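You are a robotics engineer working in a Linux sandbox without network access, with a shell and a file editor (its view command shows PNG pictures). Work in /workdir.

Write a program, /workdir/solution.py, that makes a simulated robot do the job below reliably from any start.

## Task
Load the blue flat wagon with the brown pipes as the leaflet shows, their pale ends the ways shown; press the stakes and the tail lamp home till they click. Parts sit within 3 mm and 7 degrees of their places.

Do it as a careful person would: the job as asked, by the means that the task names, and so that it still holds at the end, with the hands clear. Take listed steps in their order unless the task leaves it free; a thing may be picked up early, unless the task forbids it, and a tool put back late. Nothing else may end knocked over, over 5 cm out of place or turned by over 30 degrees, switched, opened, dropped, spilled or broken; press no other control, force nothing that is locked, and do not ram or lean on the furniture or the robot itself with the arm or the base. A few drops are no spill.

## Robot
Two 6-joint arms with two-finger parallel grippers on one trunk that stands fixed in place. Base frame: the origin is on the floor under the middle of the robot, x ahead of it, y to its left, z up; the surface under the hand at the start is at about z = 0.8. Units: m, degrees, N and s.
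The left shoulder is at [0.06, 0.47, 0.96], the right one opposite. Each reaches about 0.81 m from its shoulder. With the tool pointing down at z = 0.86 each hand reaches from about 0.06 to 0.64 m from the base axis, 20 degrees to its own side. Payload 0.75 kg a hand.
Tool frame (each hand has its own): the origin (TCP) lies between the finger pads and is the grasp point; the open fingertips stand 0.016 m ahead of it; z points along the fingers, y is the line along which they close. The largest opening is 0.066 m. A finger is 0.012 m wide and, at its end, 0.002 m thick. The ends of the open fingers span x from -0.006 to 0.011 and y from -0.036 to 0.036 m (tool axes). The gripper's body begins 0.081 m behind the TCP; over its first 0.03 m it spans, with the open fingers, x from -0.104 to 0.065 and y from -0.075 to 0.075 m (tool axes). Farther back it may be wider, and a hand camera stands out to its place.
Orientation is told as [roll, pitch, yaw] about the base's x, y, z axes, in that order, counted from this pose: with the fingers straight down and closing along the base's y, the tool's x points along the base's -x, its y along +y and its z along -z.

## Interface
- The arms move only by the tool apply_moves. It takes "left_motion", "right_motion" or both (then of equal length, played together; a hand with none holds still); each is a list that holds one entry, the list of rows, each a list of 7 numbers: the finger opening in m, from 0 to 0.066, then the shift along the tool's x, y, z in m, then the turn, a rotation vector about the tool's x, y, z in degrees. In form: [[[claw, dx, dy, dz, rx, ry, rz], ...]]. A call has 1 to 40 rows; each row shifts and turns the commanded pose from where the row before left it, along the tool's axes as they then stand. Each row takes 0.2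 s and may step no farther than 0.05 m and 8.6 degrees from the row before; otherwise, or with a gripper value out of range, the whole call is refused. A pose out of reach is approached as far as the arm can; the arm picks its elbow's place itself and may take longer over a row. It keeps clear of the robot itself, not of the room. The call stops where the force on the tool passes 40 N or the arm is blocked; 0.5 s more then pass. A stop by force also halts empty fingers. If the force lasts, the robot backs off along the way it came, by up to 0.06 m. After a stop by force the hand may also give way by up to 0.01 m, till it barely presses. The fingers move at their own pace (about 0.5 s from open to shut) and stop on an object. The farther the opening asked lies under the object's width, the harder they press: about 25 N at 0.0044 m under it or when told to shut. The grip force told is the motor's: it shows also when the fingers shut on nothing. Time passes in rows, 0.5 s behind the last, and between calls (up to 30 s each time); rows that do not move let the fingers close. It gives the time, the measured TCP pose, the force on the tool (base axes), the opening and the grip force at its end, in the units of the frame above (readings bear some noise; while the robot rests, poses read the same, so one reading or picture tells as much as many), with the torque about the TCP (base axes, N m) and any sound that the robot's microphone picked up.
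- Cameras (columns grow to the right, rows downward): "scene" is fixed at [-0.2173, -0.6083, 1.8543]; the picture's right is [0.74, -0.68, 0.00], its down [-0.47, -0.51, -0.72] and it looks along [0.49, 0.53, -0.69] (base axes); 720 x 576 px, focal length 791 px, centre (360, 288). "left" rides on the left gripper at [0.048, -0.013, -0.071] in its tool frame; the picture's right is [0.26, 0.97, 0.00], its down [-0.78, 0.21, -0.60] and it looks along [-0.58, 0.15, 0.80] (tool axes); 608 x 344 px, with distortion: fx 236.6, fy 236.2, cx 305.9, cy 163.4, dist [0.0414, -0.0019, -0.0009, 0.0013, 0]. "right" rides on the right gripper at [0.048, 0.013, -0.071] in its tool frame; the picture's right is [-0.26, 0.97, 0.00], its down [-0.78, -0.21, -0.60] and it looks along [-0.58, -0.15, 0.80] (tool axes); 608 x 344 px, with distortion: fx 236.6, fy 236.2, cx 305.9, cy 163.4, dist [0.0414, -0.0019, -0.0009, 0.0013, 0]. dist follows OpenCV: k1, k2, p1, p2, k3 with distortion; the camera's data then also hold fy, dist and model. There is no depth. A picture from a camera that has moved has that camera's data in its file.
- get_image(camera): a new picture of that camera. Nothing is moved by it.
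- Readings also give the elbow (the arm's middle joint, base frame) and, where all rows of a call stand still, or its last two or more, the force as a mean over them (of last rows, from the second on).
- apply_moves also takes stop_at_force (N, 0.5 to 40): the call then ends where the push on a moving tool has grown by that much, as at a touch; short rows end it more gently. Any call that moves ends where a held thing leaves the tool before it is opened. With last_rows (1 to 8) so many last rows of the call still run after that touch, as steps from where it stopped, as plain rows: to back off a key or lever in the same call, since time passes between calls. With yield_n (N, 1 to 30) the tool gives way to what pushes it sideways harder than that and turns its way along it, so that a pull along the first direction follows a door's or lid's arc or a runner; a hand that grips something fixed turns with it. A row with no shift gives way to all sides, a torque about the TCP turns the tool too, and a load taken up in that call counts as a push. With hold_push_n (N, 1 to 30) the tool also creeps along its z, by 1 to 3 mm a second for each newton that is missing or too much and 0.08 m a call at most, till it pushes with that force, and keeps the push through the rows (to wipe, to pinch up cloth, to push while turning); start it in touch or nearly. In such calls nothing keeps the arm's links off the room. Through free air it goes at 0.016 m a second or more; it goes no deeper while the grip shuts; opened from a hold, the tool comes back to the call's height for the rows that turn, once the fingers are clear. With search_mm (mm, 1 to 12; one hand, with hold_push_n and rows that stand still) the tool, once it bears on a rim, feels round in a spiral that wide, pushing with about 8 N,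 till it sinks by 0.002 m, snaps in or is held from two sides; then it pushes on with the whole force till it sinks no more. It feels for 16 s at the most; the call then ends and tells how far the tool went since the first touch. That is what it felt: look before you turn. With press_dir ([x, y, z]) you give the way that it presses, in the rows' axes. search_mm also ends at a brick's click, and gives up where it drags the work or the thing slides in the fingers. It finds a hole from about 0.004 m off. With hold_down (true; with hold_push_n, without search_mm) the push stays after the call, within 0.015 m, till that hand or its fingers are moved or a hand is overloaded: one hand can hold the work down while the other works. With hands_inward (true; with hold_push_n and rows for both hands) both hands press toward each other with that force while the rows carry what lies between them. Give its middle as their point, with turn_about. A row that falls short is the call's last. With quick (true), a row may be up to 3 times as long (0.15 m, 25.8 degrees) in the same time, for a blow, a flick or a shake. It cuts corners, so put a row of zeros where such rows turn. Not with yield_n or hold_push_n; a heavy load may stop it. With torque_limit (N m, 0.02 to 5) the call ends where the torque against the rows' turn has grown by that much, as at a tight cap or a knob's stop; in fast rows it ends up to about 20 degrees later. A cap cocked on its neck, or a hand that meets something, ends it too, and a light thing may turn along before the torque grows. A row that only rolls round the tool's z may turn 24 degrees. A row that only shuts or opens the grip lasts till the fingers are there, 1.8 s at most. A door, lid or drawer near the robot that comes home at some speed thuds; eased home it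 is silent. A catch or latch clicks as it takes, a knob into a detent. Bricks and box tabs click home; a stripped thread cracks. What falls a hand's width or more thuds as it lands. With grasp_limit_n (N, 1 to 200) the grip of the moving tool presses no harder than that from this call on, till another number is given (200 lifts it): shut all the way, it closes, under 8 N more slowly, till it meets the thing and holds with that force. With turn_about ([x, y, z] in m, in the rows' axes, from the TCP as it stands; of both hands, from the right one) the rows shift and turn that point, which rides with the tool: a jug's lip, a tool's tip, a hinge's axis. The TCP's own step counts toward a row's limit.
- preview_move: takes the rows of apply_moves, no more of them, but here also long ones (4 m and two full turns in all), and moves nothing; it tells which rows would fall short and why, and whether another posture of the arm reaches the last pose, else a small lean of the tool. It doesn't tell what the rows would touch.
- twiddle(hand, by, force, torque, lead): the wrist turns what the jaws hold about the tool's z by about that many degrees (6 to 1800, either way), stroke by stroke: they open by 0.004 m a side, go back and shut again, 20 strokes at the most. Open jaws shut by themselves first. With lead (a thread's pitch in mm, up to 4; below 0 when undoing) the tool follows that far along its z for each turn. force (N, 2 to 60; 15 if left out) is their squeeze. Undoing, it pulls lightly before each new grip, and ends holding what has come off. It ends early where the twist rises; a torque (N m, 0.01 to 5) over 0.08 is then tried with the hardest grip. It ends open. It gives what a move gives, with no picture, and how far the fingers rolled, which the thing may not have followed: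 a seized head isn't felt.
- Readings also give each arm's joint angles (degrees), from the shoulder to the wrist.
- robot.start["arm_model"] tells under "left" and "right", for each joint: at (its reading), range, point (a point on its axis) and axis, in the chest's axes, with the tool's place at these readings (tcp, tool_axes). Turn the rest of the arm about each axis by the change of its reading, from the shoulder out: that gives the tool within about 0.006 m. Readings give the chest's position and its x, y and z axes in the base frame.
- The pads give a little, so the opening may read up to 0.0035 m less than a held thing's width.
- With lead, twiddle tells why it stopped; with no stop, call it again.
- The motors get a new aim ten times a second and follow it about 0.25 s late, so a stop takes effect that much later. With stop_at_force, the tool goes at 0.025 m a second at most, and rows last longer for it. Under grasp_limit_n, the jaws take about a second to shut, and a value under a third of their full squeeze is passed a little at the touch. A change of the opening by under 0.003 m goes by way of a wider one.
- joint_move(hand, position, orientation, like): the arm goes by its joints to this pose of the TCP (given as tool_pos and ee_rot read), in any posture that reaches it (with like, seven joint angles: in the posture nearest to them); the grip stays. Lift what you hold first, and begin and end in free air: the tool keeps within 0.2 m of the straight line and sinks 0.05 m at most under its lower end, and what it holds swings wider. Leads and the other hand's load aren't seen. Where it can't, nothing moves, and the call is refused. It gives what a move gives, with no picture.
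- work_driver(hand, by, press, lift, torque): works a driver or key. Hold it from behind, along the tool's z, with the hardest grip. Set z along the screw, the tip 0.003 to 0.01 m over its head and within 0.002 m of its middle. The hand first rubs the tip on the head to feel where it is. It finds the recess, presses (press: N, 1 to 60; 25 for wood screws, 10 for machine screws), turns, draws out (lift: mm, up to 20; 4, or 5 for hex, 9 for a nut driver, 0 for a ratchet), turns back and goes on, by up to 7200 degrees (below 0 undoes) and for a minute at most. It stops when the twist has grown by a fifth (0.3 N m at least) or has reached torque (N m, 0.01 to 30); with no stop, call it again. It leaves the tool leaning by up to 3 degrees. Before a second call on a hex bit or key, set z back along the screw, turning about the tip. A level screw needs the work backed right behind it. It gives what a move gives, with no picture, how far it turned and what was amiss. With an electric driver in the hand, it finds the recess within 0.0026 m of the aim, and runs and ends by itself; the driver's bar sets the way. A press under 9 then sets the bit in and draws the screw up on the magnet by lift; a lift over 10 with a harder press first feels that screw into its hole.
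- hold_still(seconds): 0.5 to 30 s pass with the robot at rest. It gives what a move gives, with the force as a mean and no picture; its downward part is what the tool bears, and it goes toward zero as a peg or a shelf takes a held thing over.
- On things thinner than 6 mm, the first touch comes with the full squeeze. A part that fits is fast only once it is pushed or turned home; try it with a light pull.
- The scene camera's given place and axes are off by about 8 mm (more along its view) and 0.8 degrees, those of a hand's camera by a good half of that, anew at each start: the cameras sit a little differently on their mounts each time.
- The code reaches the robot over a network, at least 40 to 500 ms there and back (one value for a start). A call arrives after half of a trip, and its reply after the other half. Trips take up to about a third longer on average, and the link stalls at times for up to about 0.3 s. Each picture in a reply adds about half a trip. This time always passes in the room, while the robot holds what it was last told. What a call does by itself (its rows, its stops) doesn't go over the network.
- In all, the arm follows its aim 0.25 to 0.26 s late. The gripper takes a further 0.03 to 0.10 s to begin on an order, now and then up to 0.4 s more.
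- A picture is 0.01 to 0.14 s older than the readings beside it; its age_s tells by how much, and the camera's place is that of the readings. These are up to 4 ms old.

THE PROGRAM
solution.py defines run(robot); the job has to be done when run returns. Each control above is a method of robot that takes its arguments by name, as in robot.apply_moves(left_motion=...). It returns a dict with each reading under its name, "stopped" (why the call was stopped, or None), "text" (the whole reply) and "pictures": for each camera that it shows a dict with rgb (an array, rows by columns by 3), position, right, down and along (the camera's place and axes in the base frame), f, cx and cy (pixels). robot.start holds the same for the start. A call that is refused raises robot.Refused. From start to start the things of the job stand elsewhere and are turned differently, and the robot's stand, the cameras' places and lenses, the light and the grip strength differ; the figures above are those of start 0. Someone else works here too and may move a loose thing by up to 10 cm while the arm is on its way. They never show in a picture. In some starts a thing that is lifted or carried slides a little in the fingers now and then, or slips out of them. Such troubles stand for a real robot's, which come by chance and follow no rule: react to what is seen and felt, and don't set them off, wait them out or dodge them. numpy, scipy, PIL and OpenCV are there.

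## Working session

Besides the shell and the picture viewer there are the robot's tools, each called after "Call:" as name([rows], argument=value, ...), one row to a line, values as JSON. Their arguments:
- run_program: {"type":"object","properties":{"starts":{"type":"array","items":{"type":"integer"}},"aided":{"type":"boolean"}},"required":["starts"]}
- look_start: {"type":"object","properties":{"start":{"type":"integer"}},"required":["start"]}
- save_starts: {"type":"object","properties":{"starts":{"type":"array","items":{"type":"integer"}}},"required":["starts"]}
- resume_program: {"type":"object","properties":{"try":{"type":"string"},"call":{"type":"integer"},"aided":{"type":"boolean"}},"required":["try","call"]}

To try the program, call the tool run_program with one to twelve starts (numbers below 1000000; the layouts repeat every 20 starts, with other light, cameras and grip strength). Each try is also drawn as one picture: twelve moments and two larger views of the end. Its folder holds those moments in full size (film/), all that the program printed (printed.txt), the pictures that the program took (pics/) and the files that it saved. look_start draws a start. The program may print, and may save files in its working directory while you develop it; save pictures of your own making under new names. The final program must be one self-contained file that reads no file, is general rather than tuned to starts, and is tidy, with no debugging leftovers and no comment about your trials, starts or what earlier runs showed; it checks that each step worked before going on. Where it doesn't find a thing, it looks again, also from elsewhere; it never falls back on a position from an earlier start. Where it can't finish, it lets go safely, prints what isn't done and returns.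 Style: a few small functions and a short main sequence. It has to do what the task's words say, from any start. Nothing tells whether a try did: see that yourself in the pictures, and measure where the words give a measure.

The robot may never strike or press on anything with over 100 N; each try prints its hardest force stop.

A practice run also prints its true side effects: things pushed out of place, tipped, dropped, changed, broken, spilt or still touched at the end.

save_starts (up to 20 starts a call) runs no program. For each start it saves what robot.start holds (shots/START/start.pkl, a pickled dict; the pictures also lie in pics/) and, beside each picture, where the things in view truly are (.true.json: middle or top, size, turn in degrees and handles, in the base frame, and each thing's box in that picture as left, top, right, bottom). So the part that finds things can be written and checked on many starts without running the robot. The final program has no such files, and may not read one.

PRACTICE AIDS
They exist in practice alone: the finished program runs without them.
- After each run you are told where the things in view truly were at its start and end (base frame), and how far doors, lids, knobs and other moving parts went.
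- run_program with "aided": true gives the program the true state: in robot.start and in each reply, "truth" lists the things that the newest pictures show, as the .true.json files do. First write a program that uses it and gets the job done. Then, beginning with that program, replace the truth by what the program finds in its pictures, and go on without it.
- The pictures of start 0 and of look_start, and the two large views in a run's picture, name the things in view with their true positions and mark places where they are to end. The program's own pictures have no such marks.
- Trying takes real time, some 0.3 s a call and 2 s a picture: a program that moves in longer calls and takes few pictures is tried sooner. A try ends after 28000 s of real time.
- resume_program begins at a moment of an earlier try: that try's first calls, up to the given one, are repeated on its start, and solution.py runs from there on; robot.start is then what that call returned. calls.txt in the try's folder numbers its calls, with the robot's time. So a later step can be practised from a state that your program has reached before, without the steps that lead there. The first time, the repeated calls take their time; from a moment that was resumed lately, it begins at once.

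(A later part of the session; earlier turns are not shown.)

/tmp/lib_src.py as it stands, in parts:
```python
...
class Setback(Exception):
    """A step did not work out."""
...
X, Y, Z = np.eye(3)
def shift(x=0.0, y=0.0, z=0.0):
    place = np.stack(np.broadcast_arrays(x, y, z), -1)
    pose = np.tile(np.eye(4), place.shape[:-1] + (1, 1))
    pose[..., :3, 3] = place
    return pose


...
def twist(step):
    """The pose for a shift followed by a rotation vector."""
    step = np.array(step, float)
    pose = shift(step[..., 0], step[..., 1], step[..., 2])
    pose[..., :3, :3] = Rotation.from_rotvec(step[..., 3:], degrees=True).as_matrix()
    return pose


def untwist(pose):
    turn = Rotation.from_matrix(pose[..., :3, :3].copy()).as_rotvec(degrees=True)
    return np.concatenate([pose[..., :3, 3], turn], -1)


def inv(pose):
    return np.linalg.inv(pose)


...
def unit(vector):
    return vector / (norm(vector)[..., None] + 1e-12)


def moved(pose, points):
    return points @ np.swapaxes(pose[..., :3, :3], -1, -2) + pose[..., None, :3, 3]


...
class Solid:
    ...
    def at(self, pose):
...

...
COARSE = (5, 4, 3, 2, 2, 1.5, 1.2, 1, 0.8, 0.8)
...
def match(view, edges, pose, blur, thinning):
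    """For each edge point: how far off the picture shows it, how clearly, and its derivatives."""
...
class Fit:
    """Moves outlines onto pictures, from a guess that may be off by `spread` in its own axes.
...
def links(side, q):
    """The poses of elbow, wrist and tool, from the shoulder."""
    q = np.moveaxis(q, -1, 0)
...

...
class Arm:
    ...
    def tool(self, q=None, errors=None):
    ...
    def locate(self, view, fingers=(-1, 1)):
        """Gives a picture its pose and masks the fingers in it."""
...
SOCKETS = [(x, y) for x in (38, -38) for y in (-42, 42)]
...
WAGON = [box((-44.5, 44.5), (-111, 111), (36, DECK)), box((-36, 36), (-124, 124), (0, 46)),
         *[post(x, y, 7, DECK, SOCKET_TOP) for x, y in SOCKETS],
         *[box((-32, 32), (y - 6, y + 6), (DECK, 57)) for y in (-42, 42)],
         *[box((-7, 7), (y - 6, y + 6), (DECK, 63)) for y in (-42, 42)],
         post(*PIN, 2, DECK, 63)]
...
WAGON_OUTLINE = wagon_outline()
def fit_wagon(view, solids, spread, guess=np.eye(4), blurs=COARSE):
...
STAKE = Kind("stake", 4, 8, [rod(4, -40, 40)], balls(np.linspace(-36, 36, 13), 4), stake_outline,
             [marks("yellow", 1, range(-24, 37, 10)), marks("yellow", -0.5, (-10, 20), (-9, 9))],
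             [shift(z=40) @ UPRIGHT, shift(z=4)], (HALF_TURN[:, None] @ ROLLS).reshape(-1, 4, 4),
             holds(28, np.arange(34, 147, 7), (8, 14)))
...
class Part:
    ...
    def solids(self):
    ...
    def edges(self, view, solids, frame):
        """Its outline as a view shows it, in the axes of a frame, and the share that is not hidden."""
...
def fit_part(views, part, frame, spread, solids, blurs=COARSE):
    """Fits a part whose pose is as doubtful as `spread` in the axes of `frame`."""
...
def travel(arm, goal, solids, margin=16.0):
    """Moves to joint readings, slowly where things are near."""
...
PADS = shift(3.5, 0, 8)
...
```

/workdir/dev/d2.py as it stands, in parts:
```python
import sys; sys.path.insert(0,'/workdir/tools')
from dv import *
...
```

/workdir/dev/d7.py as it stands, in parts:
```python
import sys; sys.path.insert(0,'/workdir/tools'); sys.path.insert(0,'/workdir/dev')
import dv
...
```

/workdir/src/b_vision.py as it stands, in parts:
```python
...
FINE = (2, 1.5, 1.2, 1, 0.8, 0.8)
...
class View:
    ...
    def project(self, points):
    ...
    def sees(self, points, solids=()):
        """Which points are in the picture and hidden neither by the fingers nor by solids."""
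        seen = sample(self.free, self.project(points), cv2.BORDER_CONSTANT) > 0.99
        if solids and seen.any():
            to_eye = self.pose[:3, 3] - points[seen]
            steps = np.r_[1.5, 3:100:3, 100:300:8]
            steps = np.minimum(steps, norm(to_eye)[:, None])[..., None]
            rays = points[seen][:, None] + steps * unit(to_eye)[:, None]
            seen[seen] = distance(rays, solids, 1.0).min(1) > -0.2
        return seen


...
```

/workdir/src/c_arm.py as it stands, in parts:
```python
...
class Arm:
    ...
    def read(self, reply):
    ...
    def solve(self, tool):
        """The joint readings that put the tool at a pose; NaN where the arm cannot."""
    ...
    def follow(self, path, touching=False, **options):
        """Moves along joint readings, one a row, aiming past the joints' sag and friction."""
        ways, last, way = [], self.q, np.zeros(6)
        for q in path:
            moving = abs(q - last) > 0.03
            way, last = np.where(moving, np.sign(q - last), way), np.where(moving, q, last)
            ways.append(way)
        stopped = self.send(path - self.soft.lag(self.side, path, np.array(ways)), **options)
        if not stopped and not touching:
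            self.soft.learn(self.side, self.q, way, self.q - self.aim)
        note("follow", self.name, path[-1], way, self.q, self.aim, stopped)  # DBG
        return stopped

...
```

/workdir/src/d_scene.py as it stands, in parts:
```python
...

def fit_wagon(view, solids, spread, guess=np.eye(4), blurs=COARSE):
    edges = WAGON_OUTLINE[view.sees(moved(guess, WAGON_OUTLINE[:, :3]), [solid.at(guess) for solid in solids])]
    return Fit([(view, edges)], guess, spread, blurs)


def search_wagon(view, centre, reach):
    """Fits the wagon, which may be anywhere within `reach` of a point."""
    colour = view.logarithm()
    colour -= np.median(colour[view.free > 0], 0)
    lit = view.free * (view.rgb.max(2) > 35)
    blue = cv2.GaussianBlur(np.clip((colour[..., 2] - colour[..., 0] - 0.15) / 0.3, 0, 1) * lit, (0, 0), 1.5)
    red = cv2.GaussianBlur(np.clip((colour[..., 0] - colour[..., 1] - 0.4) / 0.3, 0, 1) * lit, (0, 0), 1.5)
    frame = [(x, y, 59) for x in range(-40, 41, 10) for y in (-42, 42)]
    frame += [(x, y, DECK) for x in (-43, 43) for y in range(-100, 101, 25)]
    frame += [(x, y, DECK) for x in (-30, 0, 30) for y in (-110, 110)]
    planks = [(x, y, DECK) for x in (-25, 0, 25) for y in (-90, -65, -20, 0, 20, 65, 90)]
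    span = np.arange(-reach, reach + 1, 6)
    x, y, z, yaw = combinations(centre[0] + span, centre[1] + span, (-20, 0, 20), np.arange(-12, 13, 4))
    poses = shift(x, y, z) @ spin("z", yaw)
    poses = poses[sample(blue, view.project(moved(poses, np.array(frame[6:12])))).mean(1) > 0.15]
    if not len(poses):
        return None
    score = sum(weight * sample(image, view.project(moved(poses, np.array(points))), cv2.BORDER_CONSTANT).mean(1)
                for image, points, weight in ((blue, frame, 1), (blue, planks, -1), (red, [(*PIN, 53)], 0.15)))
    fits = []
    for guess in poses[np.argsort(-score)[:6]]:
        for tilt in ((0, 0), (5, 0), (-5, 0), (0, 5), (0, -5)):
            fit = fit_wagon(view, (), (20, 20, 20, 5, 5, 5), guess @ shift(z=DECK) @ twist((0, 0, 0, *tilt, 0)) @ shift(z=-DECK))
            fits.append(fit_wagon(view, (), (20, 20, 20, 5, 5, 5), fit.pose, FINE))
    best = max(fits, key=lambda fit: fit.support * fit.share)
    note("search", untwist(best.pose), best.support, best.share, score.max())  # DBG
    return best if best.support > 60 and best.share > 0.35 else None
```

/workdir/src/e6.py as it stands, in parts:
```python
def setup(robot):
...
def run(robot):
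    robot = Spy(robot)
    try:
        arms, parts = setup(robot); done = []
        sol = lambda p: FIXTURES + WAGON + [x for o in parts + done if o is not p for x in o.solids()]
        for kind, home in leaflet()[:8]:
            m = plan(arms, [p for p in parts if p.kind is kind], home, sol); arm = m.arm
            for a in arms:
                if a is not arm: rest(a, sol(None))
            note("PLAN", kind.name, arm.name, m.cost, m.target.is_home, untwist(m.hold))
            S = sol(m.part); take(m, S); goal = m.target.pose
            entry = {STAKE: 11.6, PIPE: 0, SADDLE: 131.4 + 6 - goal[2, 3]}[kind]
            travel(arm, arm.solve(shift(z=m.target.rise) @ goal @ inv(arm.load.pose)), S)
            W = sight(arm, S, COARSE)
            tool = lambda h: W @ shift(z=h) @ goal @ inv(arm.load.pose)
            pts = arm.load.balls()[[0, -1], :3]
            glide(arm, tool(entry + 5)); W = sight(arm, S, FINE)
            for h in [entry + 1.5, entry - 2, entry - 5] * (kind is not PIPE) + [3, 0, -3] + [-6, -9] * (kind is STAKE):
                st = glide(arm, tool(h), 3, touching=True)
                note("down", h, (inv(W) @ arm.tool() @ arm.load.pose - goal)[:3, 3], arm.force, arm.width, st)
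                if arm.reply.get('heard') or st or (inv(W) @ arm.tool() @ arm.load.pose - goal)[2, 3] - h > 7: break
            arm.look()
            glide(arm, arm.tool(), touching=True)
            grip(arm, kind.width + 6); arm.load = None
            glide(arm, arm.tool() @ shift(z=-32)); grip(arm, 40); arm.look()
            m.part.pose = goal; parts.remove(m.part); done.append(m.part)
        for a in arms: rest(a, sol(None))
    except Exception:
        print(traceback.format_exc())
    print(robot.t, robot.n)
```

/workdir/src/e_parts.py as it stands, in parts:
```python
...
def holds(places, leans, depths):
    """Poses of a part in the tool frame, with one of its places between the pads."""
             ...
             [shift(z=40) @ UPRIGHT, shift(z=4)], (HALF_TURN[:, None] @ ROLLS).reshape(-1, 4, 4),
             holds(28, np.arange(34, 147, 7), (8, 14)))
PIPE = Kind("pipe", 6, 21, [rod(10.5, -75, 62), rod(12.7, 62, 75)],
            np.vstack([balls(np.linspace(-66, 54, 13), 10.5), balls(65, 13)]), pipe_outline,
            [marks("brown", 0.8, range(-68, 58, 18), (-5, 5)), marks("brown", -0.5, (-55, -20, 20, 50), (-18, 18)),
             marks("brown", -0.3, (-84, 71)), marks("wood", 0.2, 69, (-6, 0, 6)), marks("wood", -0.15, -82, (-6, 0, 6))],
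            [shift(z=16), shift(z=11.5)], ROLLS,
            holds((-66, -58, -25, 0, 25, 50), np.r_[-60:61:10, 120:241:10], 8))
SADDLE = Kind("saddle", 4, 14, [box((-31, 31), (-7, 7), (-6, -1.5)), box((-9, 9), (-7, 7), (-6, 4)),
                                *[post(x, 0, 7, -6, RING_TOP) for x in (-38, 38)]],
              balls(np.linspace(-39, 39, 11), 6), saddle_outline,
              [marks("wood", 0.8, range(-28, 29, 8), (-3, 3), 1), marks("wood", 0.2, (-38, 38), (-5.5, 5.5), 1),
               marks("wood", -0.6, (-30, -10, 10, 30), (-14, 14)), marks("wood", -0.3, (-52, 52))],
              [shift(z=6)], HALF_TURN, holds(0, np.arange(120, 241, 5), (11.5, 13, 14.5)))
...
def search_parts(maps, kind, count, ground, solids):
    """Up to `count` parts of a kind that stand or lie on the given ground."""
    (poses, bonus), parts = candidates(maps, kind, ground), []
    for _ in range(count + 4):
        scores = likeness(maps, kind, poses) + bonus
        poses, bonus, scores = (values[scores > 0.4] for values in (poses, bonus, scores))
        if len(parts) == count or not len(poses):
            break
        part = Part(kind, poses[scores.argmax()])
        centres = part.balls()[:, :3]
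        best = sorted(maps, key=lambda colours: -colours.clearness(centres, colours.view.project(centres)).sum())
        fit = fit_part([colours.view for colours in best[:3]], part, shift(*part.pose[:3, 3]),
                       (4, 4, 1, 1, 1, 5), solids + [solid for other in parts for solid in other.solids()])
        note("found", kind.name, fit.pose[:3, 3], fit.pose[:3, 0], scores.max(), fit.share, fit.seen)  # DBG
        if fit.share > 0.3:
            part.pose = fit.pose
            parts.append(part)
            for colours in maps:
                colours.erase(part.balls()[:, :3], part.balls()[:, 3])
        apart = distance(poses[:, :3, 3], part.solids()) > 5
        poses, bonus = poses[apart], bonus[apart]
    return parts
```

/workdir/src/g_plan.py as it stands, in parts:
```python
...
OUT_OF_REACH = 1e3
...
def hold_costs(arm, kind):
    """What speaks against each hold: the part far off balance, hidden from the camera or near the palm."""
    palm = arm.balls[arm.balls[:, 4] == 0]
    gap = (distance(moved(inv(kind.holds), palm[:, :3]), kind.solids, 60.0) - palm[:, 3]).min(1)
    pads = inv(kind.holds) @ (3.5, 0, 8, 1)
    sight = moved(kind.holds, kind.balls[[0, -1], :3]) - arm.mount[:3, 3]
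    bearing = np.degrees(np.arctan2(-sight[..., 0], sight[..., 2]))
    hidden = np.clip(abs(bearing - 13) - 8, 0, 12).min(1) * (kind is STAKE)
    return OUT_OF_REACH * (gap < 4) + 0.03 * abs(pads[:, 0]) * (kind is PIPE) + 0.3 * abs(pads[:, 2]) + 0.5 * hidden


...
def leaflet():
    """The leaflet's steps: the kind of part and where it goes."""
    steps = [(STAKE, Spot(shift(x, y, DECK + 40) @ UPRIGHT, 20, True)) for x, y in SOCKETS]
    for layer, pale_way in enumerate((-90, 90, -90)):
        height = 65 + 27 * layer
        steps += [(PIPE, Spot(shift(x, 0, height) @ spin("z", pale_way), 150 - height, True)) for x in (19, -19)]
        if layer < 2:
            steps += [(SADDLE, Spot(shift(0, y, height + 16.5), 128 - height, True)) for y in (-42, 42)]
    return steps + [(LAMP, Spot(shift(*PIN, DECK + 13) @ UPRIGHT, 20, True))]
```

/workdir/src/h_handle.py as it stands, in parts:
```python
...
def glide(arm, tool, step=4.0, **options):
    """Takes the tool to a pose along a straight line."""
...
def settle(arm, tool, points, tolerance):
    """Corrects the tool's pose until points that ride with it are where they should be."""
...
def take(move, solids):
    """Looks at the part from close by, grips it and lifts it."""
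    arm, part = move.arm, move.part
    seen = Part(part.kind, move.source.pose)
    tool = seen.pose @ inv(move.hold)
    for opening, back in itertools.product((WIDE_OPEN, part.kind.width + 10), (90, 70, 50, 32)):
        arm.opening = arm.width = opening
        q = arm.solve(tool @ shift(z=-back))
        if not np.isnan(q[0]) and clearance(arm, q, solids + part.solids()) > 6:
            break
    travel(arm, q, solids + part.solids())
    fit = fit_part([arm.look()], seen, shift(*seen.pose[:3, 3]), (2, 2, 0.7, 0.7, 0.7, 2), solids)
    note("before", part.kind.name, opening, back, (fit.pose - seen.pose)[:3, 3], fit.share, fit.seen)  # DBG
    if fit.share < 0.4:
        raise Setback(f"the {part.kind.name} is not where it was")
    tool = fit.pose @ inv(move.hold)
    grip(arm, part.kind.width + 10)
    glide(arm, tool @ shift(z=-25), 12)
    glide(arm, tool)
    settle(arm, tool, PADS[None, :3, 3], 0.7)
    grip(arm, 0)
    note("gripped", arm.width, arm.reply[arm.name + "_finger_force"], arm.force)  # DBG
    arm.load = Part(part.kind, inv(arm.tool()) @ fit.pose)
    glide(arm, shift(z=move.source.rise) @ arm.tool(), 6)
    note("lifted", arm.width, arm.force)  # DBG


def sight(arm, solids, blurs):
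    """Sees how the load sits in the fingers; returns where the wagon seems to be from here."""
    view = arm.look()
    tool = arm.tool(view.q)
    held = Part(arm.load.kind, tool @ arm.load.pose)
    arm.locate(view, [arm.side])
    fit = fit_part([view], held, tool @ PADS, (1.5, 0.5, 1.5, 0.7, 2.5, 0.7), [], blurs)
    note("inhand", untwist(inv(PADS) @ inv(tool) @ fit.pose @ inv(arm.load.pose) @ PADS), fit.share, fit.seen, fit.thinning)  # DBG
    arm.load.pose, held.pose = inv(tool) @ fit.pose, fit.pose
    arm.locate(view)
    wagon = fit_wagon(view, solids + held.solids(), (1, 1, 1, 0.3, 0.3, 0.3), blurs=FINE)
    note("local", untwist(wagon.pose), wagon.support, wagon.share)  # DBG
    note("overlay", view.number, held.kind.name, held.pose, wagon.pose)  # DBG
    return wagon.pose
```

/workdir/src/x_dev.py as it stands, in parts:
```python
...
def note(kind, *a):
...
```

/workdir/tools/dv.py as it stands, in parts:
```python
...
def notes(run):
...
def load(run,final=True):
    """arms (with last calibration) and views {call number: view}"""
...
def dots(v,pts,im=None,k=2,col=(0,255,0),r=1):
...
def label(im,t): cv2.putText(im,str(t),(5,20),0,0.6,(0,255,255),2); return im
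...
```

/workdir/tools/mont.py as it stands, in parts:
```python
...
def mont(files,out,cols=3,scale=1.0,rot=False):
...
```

View /tmp/a.png

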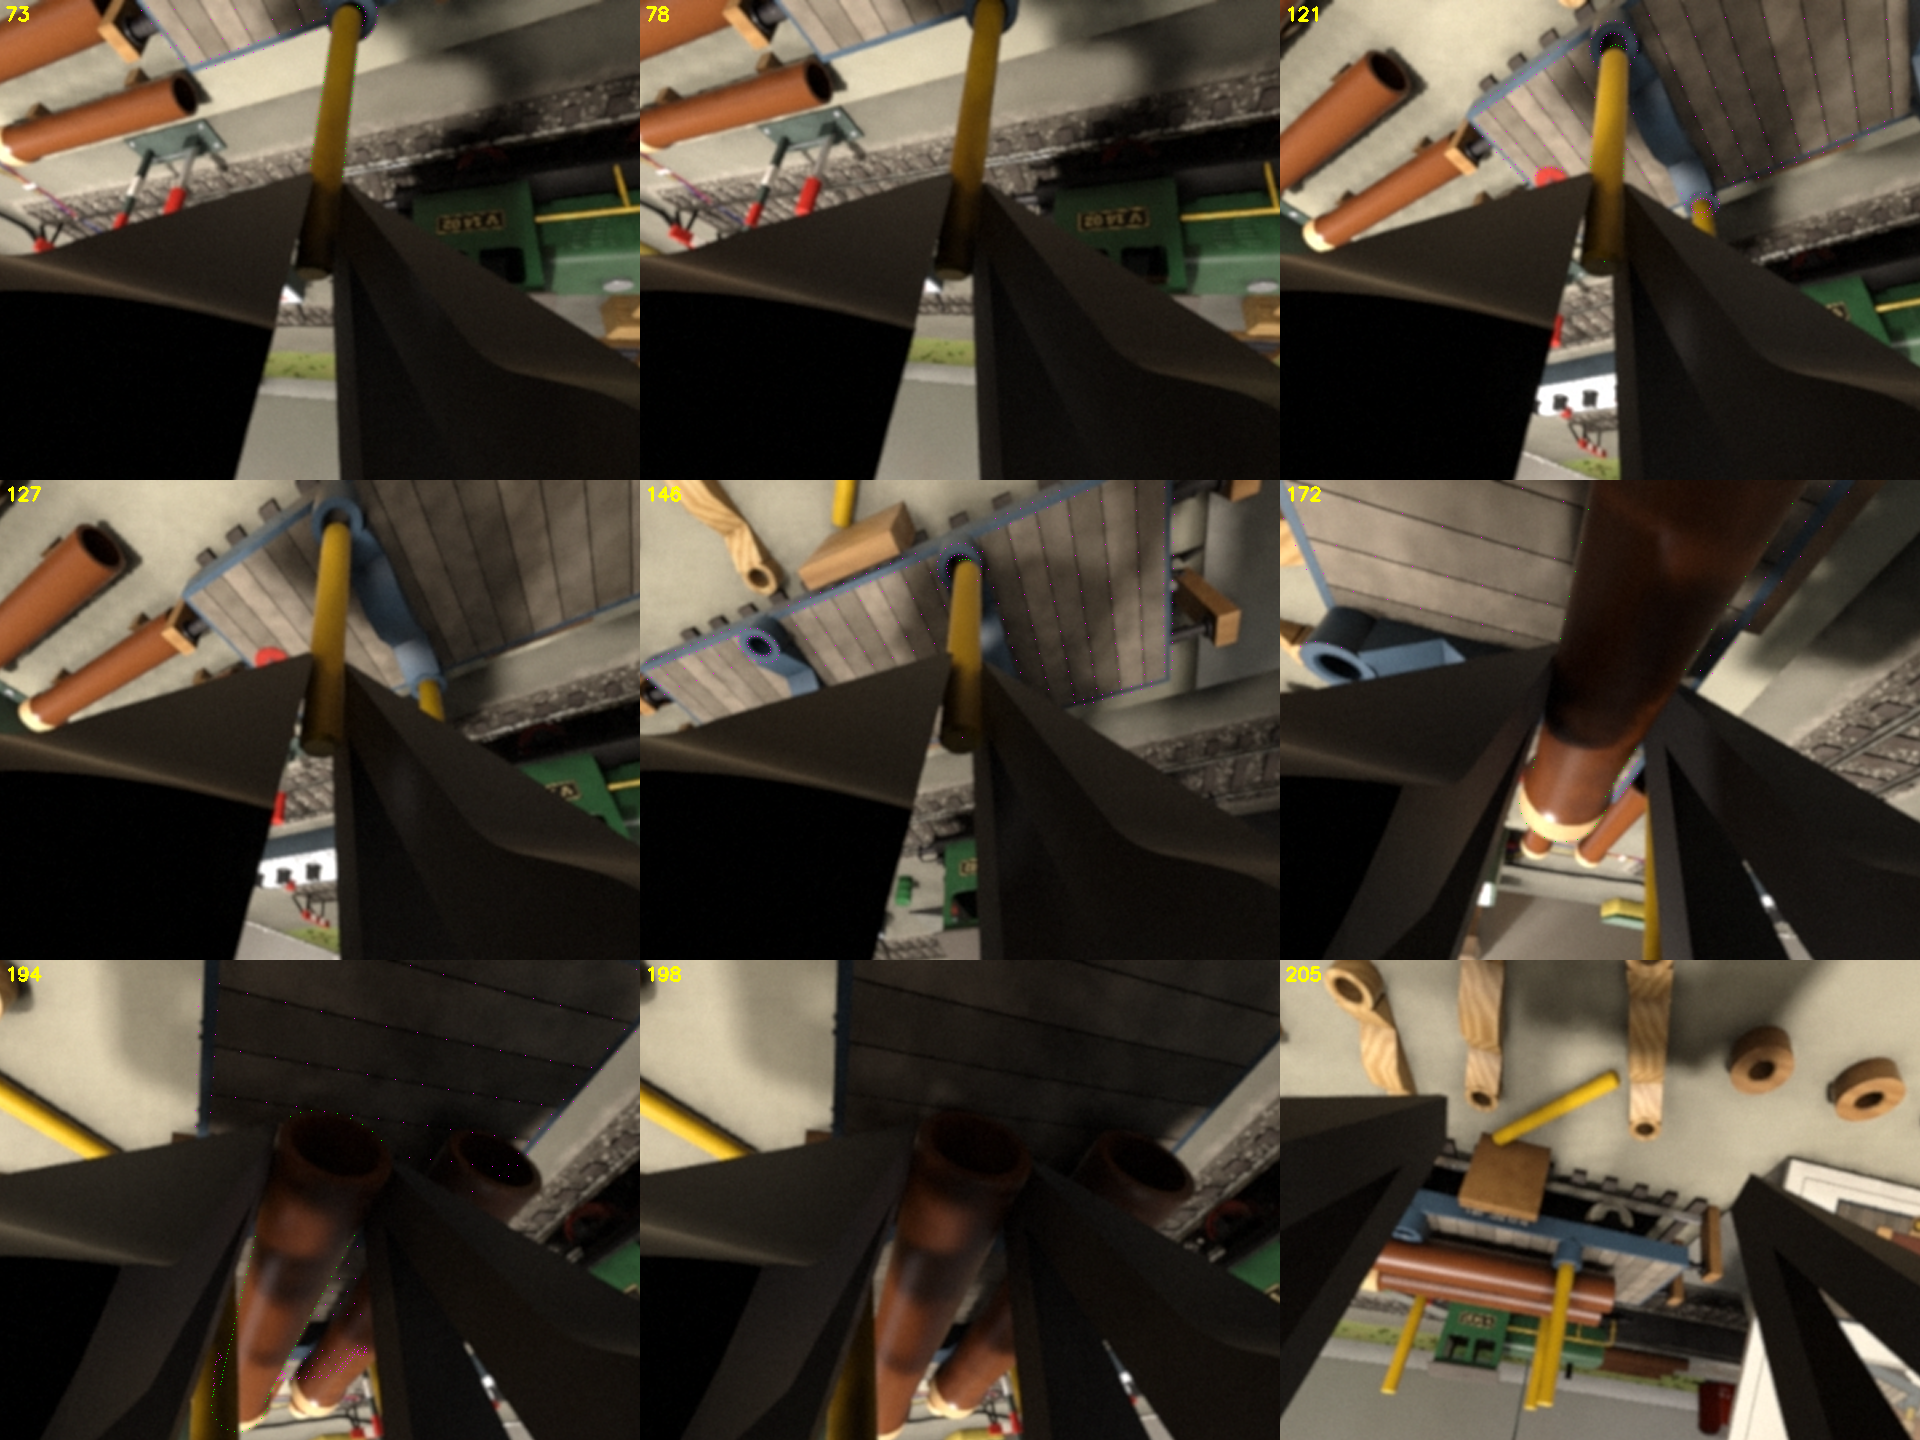

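```bash
cd /workdir && sed -i 's/distance(rays, solids, 1.0).min(1) > -0.2/distance(rays, solids, 1.0).min(1) > -0.7/' src/b_vision.py && cat > dev/d6.py <<'E'
import sys; sys.path.insert(0,'/workdir/tools'); sys.path.insert(0,'/workdir/dev')
from d2 import *
A,V,N=load('011_start4'); arm=A['left']; ims=[]
Hs=[twist(r[-1]) for r in N if r[0]=='PLAN']
for H,so,ns in zip(Hs,SOCKETS,((71,73,78),(97,99,105),(119,121,127),(144,146,152))):
  for n in ns:
    v=V[n]; arm.locate(v,[arm.side]); tool=arm.tool(v.q); held=Part(STAKE,tool@H)
    f=fit_part([v],held,tool@PADS,(1.5,.5,1.5,.7,2.5,.7),[]); p=Part(STAKE,f.pose)
    im=dots(v,p.edges(v,[],np.eye(4))[0][:,:3],k=8); arm.locate(v)
    w=fit_wagon(v,WAGON+p.solids(),(1,1,1,.3,.3,.3),blurs=FINE); P=moved(w.pose,WAGON_OUTLINE[:,:3]); dots(v,P[v.sees(P,WAGON+p.solids())],im,8,(255,0,255))
    print(n,untwist(inv(PADS)@inv(tool)@f.pose@inv(H)@PADS),'%.2f %.2f %.2f'%(f.share,f.seen,f.thinning),'tip',moved(inv(w.pose)@f.pose,-40*X[None])[0]-(*so,63),untwist(w.pose))
    u=(v.project(moved(f.pose,-40*X[None]))[0]*8).astype(int); im=cv2.copyMakeBorder(im,200,200,200,200,0); ims.append(label(im[u[1]+30:u[1]+370,u[0]+40:u[0]+360].copy(),n))
mont(ims,'/tmp/a.png',6)
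E
python dev/d6.py
```

```text
71 [-1.09 -0.37  0.93  0.   -0.81 -0.  ] 0.66 0.74 0.73 tip [ 0.66 -3.05  6.89] [-0.26  1.07  0.18 -0.28 -0.01  0.18]
73 [-1.13 -0.43  0.9   0.09  0.31 -0.05] 0.64 0.72 0.83 tip [-3.32  0.48  4.24] [-0.28  1.1  -0.26 -0.15  0.    0.17]
78 [-1.32 -0.36  1.02 -0.36 -0.62  0.19] 0.65 0.66 0.57 tip [ 2.81 -1.37 -0.56] [ 0.32  0.45 -1.    0.12  0.08  0.16]
97 [-1.7  -0.24  0.4  -0.26  0.14  0.1 ] 0.68 0.78 0.78 tip [ 2.08 -0.12  8.36] [-0.57  0.11  0.5   0.07 -0.21 -0.05]
99 [-0.35 -0.44  2.89 -0.73 -1.33  0.28] 0.64 0.80 0.65 tip [0.37 0.32 2.4 ] [-0.78  0.17  0.38 -0.   -0.16  0.17]
105 [-3.18 -0.1   0.2  -1.04 -2.52  0.4 ] 0.62 0.75 0.15 tip [ 4.44  0.46 -9.31] [-0.39  0.21  0.31 -0.04 -0.02  0.24]
119 [ 1.73 -0.31  2.   -0.11  0.92  0.03] 0.68 0.81 0.69 tip [-2.86 -1.89  5.04] [0.46 0.75 0.18 0.06 0.15 0.2 ]
121 [ 1.61 -0.21  2.17  0.14  1.2  -0.03] 0.68 0.81 0.63 tip [1.09 0.27 3.81] [0.28 0.92 0.25 0.06 0.1  0.22]
127 [ 1.19 -0.18  1.81 -0.38  1.9   0.09] 0.66 0.81 0.43 tip [ 3.93 -2.08 -2.94] [ 0.72 -0.13  0.04  0.06  0.1   0.22]
144 [-0.72  0.05 -0.06 -0.25  1.2   0.03] 0.60 0.76 0.67 tip [0.17 4.11 8.34] [-0.21  0.01 -0.02  0.09  0.05  0.17]
146 [-0.19  0.18 -0.18  0.34  1.53 -0.04] 0.60 0.78 0.88 tip [0.13 2.68 3.58] [-0.05 -0.2   0.09  0.09  0.04  0.19]
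152 [-1.12  0.08  0.09 -0.44  0.04  0.05] 0.60 0.75 0.27 tip [  2.66  -1.19 -11.34] [ 0.5  -0.17 -0.01  0.08  0.04  0.  ]
```

View /tmp/a.png

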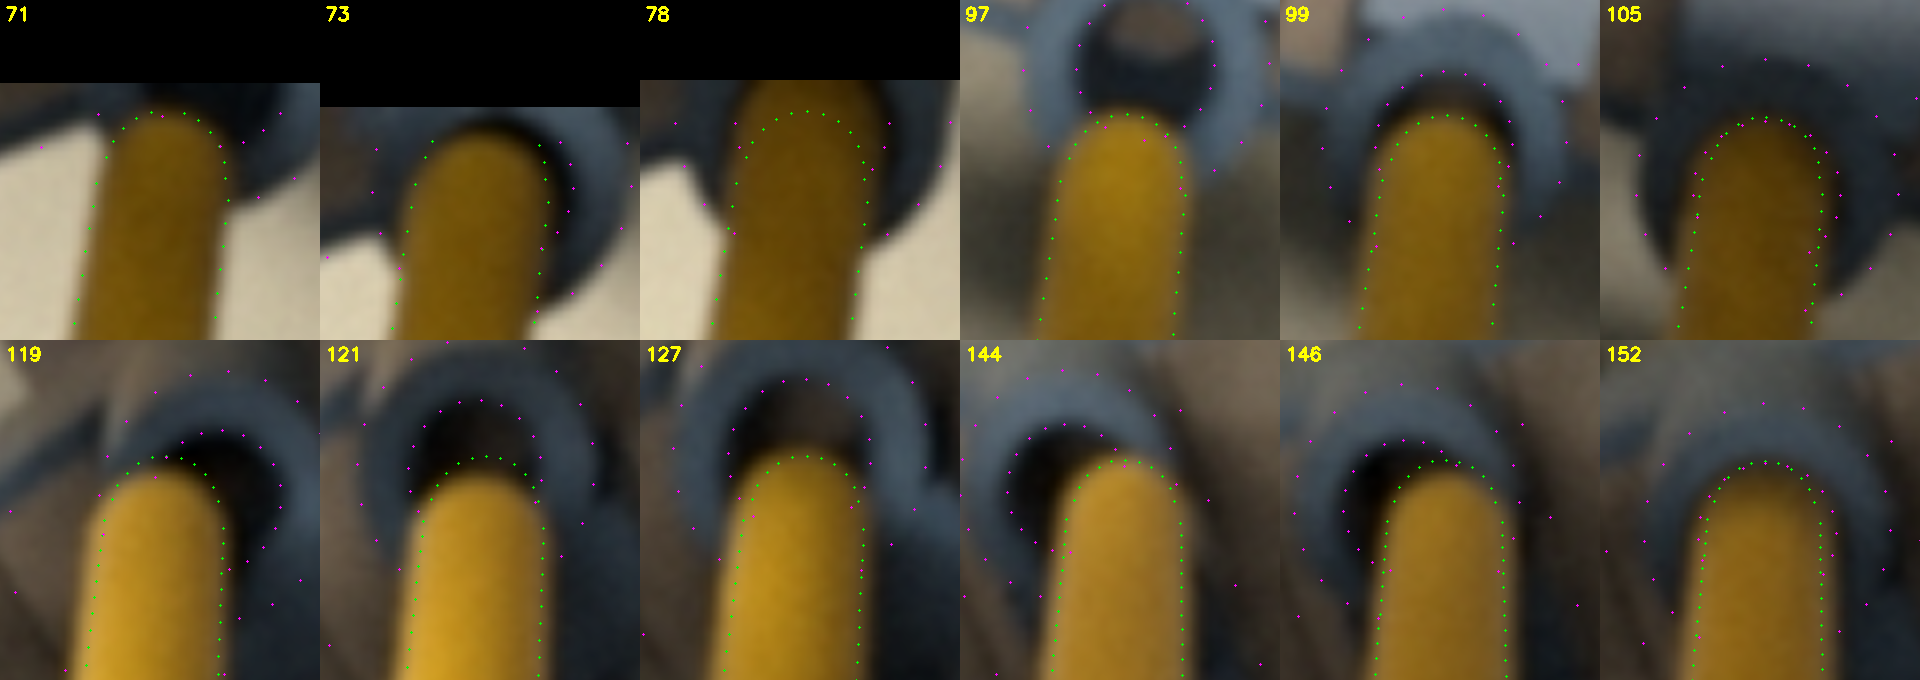

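```bash
cd /workdir && cat > dev/d8.py <<'E'
import sys; sys.path.insert(0,'/workdir/tools'); sys.path.insert(0,'/workdir/dev')
from d2 import *
A,V,N=load('011_start4'); arm=A['left']; ims=[]
Hs=[twist(r[-1]) for r in N if r[0]=='PLAN']
v=V[121]; H=Hs[2]; arm.locate(v,[arm.side]); tool=arm.tool(v.q); held=Part(STAKE,tool@H)
f=fit_part([v],held,tool@PADS,(1.5,.5,1.5,.7,2.5,.7),[]); p=Part(STAKE,f.pose)
e=p.edges(v,[],f.pose)[0]; err,w,J=match(v,e,f.pose,1.5,0)
for k in np.r_[0:len(e)-18:5,len(e)-18:len(e)]: print(e[k,:3],'%.2f %.2f'%(err[k],w[k]),end=' | ')
u=v.project(moved(f.pose,np.array([[-40.,0,0]])))[0].astype(int); print(); print(u); print(v.rgb[u[1]-10:u[1]+2,u[0]].T); print(v.rgb[u[1]+15,u[0]-13:u[0]+12].T)
E
python dev/d8.py
```

```text
[-38.     3.54   1.07] 1.11 0.71 | [-28.     3.54   1.07] 0.76 0.74 | [-18.     3.54   1.07] -0.12 0.81 | [-8.    3.54  1.07] 0.24 0.78 | [2.   3.54 1.07] 0.46 0.76 | [12.    3.54  1.07] 0.28 0.76 | [22.    3.54  1.07] 0.41 0.63 | [32.    3.54  1.07] 1.52 0.45 | [-36.    -3.66  -0.57] 0.28 0.76 | [-26.    -3.66  -0.57] 0.39 0.77 | [-16.    -3.66  -0.57] 1.05 0.72 | [-6.   -3.66 -0.57] 0.97 0.73 | [ 4.   -3.66 -0.57] 0.38 0.76 | [14.   -3.66 -0.57] 0.51 0.76 | [-39.8    2.94   1.7 ] 0.91 0.73 | [-39.8   2.4   2.4] 0.58 0.75 | [-39.8    1.7    2.94] 0.50 0.76 | [-39.8    0.88   3.28] 1.15 0.67 | [-39.8   0.    3.4] 1.37 0.66 | [-39.8   -0.88   3.28] 0.82 0.69 | [-39.8   -1.7    2.94] 0.44 0.69 | [-39.8  -2.4   2.4] -0.35 0.70 | [-39.8   -2.94   1.7 ] -1.21 0.70 | [-39.8   -3.28   0.88] -1.45 0.63 | [-39.8  -3.4   0. ] -1.91 0.59 | [39.8  3.4  0. ] -1.15 0.34 | [39.8   3.28  0.88] -0.19 0.47 | [39.8   1.7  -2.94] 2.07 0.55 | [39.8  2.4 -2.4] 0.61 0.67 | [39.8   2.94 -1.7 ] 0.32 0.62 | [39.8   3.28 -0.88] 0.17 0.54 | 
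[319  34]
[[ 26  26  28  31  36  55  93 131 152 160 163 165]
 [ 22  21  22  26  28  40  71  98 113 119 120 122]
 [ 18  17  20  20  15  15  26  33  33  30  28  30]]
[[ 69  77 105 152 190 203 205 202 197 193 189 183 176 169 162 154 146 139 131 125 110  82  48  33  30]
 [ 57  61  82 120 149 157 156 152 148 143 139 137 130 125 119 113 106 101  96  92  82  64  40  34  34]
 [ 43  38  43  57  63  54  43  36  32  28  27  28  26  25  24  25  26  28  31  37  42  40  30  32  37]]
```

```bash
cd /workdir && python - <<'E'
import sys; sys.path.insert(0,'/workdir/tools')
from dv import *
N=[r for r in notes('009_start13') if r[0]=='j']; Am=[];b=[]
for _,tag,aim,lag,lag2,F in N:
    q=aim+lag; T=links(-1,q+np.vstack([np.zeros(6),.01*np.eye(6)]))[2]
    J=np.array([np.r_[(t-T[0])[:3,3]/1000,np.radians(untwist(t@inv(T[0]))[3:])] for t in T[1:]]).T/np.radians(.01)
    M=np.linalg.inv(J.T)[:3]; Am.append(np.c_[M*np.radians(lag2),M[:,1:3]]); b.append(F)
Am=np.vstack(Am); b=np.concatenate(b); k=np.linalg.lstsq(Am,b,rcond=None)[0]; print(k,(Am@k-b).std(),b.std())
q=np.array([43.45,38.6,52.37,3.18,72.73,-2]); T=links(-1,q+np.vstack([np.zeros(6),.01*np.eye(6)]))[2]; J=(T[1:,:3,3]-T[0,:3,3]).T/1000/np.radians(.01)
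print(1000*J[:,:5]@np.diag(1/k[:5])@J[:,:5].T)
E
```

```text
[ -17.01   80.65   41.49  -44.61 -103.12   31.46   -1.65   -0.67] 1.1464306479235167 3.5962843707744607
[[-10.13 -10.92   1.17]
 [-10.92 -10.56  -1.05]
 [  1.17  -1.05   7.33]]
```

```bash
cd /workdir && python - <<'E'
p='src/c_arm.py'; s=open(p).read()
s=s.replace('self.q, self.aim, stopped)  # DBG','self.q, self.aim, self.force, self.reply[self.name + "_ft_torque"], touching, stopped)  # DBG')
open(p,'w').write(s)
p='src/d_scene.py'; s=open(p).read()
a=s.index('def fit_wagon'); b=s.index('def search_wagon')
s=s[:a]+'''def fit_wagon(view, solids, spread, guess=np.eye(4), blurs=COARSE, stakes=()):
    points = moved(guess, WAGON_OUTLINE[:, :3])
    steep = unit(view.pose[:3, 3] - points)[:, 2] > 0.25
    edges = [WAGON_OUTLINE[steep & view.sees(points, [solid.at(guess) for solid in solids])]]
    edges += [stake.edges(view, solids, np.eye(4))[0] for stake in stakes]
    return Fit([(view, np.vstack(edges))], guess, spread, blurs)


'''+s[b:]
open(p,'w').write(s)
p='src/e_parts.py'; s=open(p).read()
s=s.replace("holds(28, np.arange(34, 147, 7), (8, 14))","holds((0, 14, 28), np.arange(34, 147, 7), (8, 14))")
s=s.replace("(4, 4, 1, 1, 1, 5)","(4, 4, 1, 0.5, 0.5, 5)")
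open(p,'w').write(s)
p='src/g_plan.py'; s=open(p).read()
s=s.replace("65 + 27 * layer","68 + 27 * layer").replace("DECK + 40)","92)")
s=s.replace('''    hidden = np.clip(abs(bearing - 13) - 8, 0, 12).min(1) * (kind is STAKE)
    return OUT_OF_REACH * (gap < 4) + 0.03 * abs(pads[:, 0]) * (kind is PIPE) + 0.3 * abs(pads[:, 2]) + 0.5 * hidden''','''    hidden = np.clip(abs(bearing - 15) - 6, 0, 12).min(1) * (kind is STAKE)
    return OUT_OF_REACH * (gap < 4) + 0.03 * abs(pads[:, 0]) + 0.3 * abs(pads[:, 2]) + 0.5 * hidden''')
open(p,'w').write(s)
p='src/h_handle.py'; s=open(p).read()
s=s.replace("def sight(arm, solids, blurs):","def sight(arm, solids, blurs, stakes):").replace("(1.5, 0.5, 1.5, 0.7, 2.5, 0.7), [], blurs)","(1, 0.3, 1, 0.4, 1.5, 0.4), solids, blurs)")
s=s.replace("blurs=FINE)","blurs=FINE, stakes=stakes)").replace("held = Part(arm.load.kind, tool @ arm.load.pose)","held = Part(arm.load.kind, tool @ arm.hold)").replace("    arm.load = Part(part.kind, inv(arm.tool()) @ fit.pose)\n","    arm.hold = inv(arm.tool()) @ fit.pose\n    arm.load = Part(part.kind, arm.hold)\n").replace("@ inv(arm.load.pose) @ PADS","@ inv(arm.hold) @ PADS")
s=s.replace("    settle(arm, tool, PADS[None, :3, 3], 0.7)\n","    settle(arm, tool, PADS[None, :3, 3], 1.2)\n")
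open(p,'w').write(s)
p='src/e6.py'; s=open(p).read()
a=s.index("            entry = {"); b=s.index("            glide(arm, arm.tool(), touching=True)")
s=s[:a]+'''            entry = {STAKE: 11, PIPE: 0, SADDLE: 132 + 6 - goal[2, 3]}[kind]; stakes = [p for p in done if p.kind is STAKE]
            travel(arm, arm.solve(shift(z=m.target.rise) @ goal @ inv(arm.load.pose)), S)
            W = sight(arm, S, COARSE, stakes)
            tool = lambda h, a=(0, 0): W @ shift(*a, h) @ goal @ inv(arm.load.pose)
            off = lambda: (inv(W) @ arm.tool() @ arm.load.pose - goal)[:3, 3]
            def down(h, a=(0, 0), touching=True, step=2):
                st = glide(arm, tool(h, a), step, touching=touching); note("down", h, a, off(), arm.force); return off()[2]
            if entry:
                for a in [(0, 0), (0, 0), (0, 0), (1, 0), (-1, 0), (0, 1), (0, -1)]:
                    down(entry + 5, a, False); W = sight(arm, S, COARSE, stakes); down(entry + 2, a, False)
                    if down(entry - 6, a, step=1) < entry - 3: break
                    sight(arm, S, COARSE, stakes)
                else: raise Setback("not in")
            for h in [3, -1, -4, -7]:
                if down(h) - h > 4 or arm.reply.get('heard'): break
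            sight(arm, S, COARSE, stakes)
'''+s[b:]
s=s.replace("        arms, parts = setup(robot); done = []\n","""        arms, parts = setup(robot); done = []
        a = arms[0]; d = np.array([1, 1, -1, 1, 1, 1.])
        for i in range(14):
            a.aim = a.aim + 0.4 * d * (1 if i < 7 else -1); pose = links(a.side, a.aim)[2]
            turn = Rotation.from_matrix(pose[:3, :3] * (-1, 1, -1)).as_euler("xyz", degrees=True)
            a.read(robot.joint_move(hand=a.name, orientation=turn.tolist(), position=((pose[:3, 3] + a.shoulder) / 1000).tolist())); note("jm", a.q - a.aim)
""").replace("leaflet()[:8]","leaflet()[:12]")
open(p,'w').write(s)
E
./build.sh e6.py
```

```text
1209 ../solution.py
```

Call:
run_program(starts=[3,4])

```text
start 3: the program ran to its end; ended at 563 s after 328 calls; force stops 0; side effects: none; picture: runs/012_start3/film.png
truly, at the start (base frame, m): brown pipe middle [0.28, -0.13, 0.83], turned -90.0 degrees; brown pipe middle [0.327, -0.13, 0.83], turned -90.0 degrees; wooden saddle middle [0.346, 0.174, 0.82], turned 163.0 degrees; wooden saddle middle [0.314, 0.08, 0.82], turned -90.0 degrees; brown pipe middle [0.374, -0.13, 0.83], turned -90.0 degrees; brown pipe middle [0.421, -0.13, 0.83], turned -90.0 degrees; wooden saddle middle [0.314, 0.032, 0.82], turned -90.0 degrees; wooden saddle middle [0.314, -0.016, 0.82], turned -90.0 degrees; brown pipe middle [0.468, -0.13, 0.83], turned -90.0 degrees; brown pipe middle [0.515, -0.13, 0.83], turned -90.0 degrees; yellow stake middle [0.3, 0.325, 0.854], turned -90.0 degrees; yellow stake middle [0.3, 0.279, 0.854], turned -90.0 degrees; yellow stake middle [0.3, 0.233, 0.854], turned -90.0 degrees; yellow stake middle [0.3, 0.187, 0.854], turned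 -90.0 degrees; red tail lamp middle [0.314, 0.362, 0.826], turned -169.0 degrees; blue flat wagon first wheelset middle [0.442, 0.161, 0.837], turned to -0.0 degrees (shut 0.0, open 360.0)
truly, at the end (base frame, m): brown pipe middle [0.461, 0.094, 0.882], turned -90.0 degrees; brown pipe middle [0.424, 0.094, 0.881], turned -90.0 degrees; wooden saddle middle [0.346, 0.174, 0.82], turned 163.0 degrees; wooden saddle middle [0.443, 0.052, 0.898], turned -90.0 degrees; brown pipe middle [0.461, 0.094, 0.908], turned 90.0 degrees; brown pipe middle [0.424, 0.096, 0.908], turned 90.0 degrees; wooden saddle middle [0.442, 0.052, 0.925], turned -90.0 degrees; wooden saddle middle [0.443, 0.137, 0.898], turned -90.0 degrees; brown pipe middle [0.468, -0.13, 0.83], turned -90.0 degrees; brown pipe middle [0.515, -0.13, 0.83], turned -90.0 degrees; yellow stake middle [0.404, 0.053, 0.906], turned -114.0 degrees; yellow stake middle [0.405, 0.137, 0.906], turned -102.0 degrees; yellow stake middle [0.48, 0.052, 0.906], turned -114.0 degrees; yellow stake middle [0.481, 0.136, 0.906], turned -101.0 degrees; red tail lamp middle [0.314, 0.362, 0.826], turned -169.0 degrees; blue flat wagon middle [0.443, 0.096, 0.855], turned -90.0 degrees
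truly, parts that move: blue flat wagon first wheelset turns from 0 (shut) to 360 (open) degrees: -0 at the start, -0 to 0.4 on the way, 0.3 at the end; blue flat wagon second wheelset turns from 0 (shut) to 360 (open) degrees: 0 at the start, -1.1 to 2.5 on the way, -1.1 at the end; signal lever turns from 0 (shut) to 45 (open) degrees: -0 at the start, -0 to -0 on the way, -0 at the end
Traceback (most recent call last):
  File "solution.py", line 1181, in run
    m = plan(arms, [p for p in parts if p.kind is kind], home, sol); arm = m.arm
  File "solution.py", line 1038, in plan
    raise Setback(f"no {kind.name} can be brought to its place")
<run_path>.Setback: no saddle can be brought to its place

563.4 328

start 4: the program ran to its end; ended at 229 s after 116 calls; force stops 0; side effects: none; picture: runs/012_start4/film.png
truly, at the start (base frame, m): brown pipe middle [0.33, -0.13, 0.83], turned -90.0 degrees; brown pipe middle [0.377, -0.13, 0.83], turned -90.0 degrees; wooden saddle middle [0.364, 0.128, 0.82], turned -90.0 degrees; wooden saddle middle [0.364, 0.08, 0.82], turned -90.0 degrees; brown pipe middle [0.424, -0.13, 0.83], turned -90.0 degrees; brown pipe middle [0.471, -0.13, 0.83], turned -90.0 degrees; wooden saddle middle [0.404, 0.036, 0.82], turned 93.0 degrees; wooden saddle middle [0.364, -0.016, 0.82], turned -90.0 degrees; brown pipe middle [0.518, -0.13, 0.83], turned -90.0 degrees; brown pipe middle [0.565, -0.13, 0.83], turned -90.0 degrees; yellow stake middle [0.35, 0.325, 0.854], turned -90.0 degrees; yellow stake middle [0.35, 0.279, 0.854], turned -90.0 degrees; yellow stake middle [0.35, 0.233, 0.854], turned -90.0 degrees; yellow stake middle [0.35, 0.187, 0.854], turned -90.0 degrees; red tail lamp middle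 [0.358, 0.455, 0.826], turned -8.0 degrees; blue flat wagon middle [0.492, 0.096, 0.855], turned -90.0 degrees
truly, at the end (base frame, m): brown pipe middle [0.33, -0.13, 0.83], turned -90.0 degrees; brown pipe middle [0.377, -0.13, 0.83], turned -90.0 degrees; wooden saddle middle [0.364, 0.128, 0.82], turned -90.0 degrees; wooden saddle middle [0.364, 0.08, 0.82], turned -90.0 degrees; brown pipe middle [0.424, -0.13, 0.83], turned -90.0 degrees; brown pipe middle [0.471, -0.13, 0.83], turned -90.0 degrees; wooden saddle middle [0.404, 0.036, 0.82], turned 93.0 degrees; wooden saddle middle [0.364, -0.016, 0.82], turned -90.0 degrees; brown pipe middle [0.518, -0.13, 0.83], turned -90.0 degrees; brown pipe middle [0.565, -0.13, 0.83], turned -90.0 degrees; yellow stake middle [0.53, 0.137, 0.906], turned -126.0 degrees; yellow stake middle [0.35, 0.279, 0.854], turned -90.0 degrees; yellow stake middle [0.35, 0.233, 0.854], turned -90.0 degrees; yellow stake middle [0.531, 0.053, 0.906], turned -114.0 degrees; red tail lamp middle [0.358, 0.455, 0.826], turned -8.0 degrees; blue flat wagon middle [0.493, 0.096, 0.855], turned -90.0 degrees
truly, parts that move: blue flat wagon second wheelset turns from 0 (shut) to 360 (open) degrees: 0 at the start, 0 to 0 on the way, 0 at the end; signal arm turns from 0 (shut) to 45 (open) degrees: -0 at the start, -0 to -0 on the way, -0 at the end
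Traceback (most recent call last):
  File "solution.py", line 1185, in run
    S = sol(m.part); take(m, S); goal = m.target.pose
                     ~~~~^^^^^^
  File "solution.py", line 1091, in take
    travel(arm, q, solids + part.solids())
    ~~~~~~^^^^^^^^^^^^^^^^^^^^^^^^^^^^^^^^
  File "solution.py", line 856, in travel
    path, gaps = route(arm, goal, solids, margin)
                 ~~~~~^^^^^^^^^^^^^^^^^^^^^^^^^^^
  File "solution.py", line 847, in route
    raise Setback("there is no free way")
<run_path>.Setback: there is no free way

228.6 116
```

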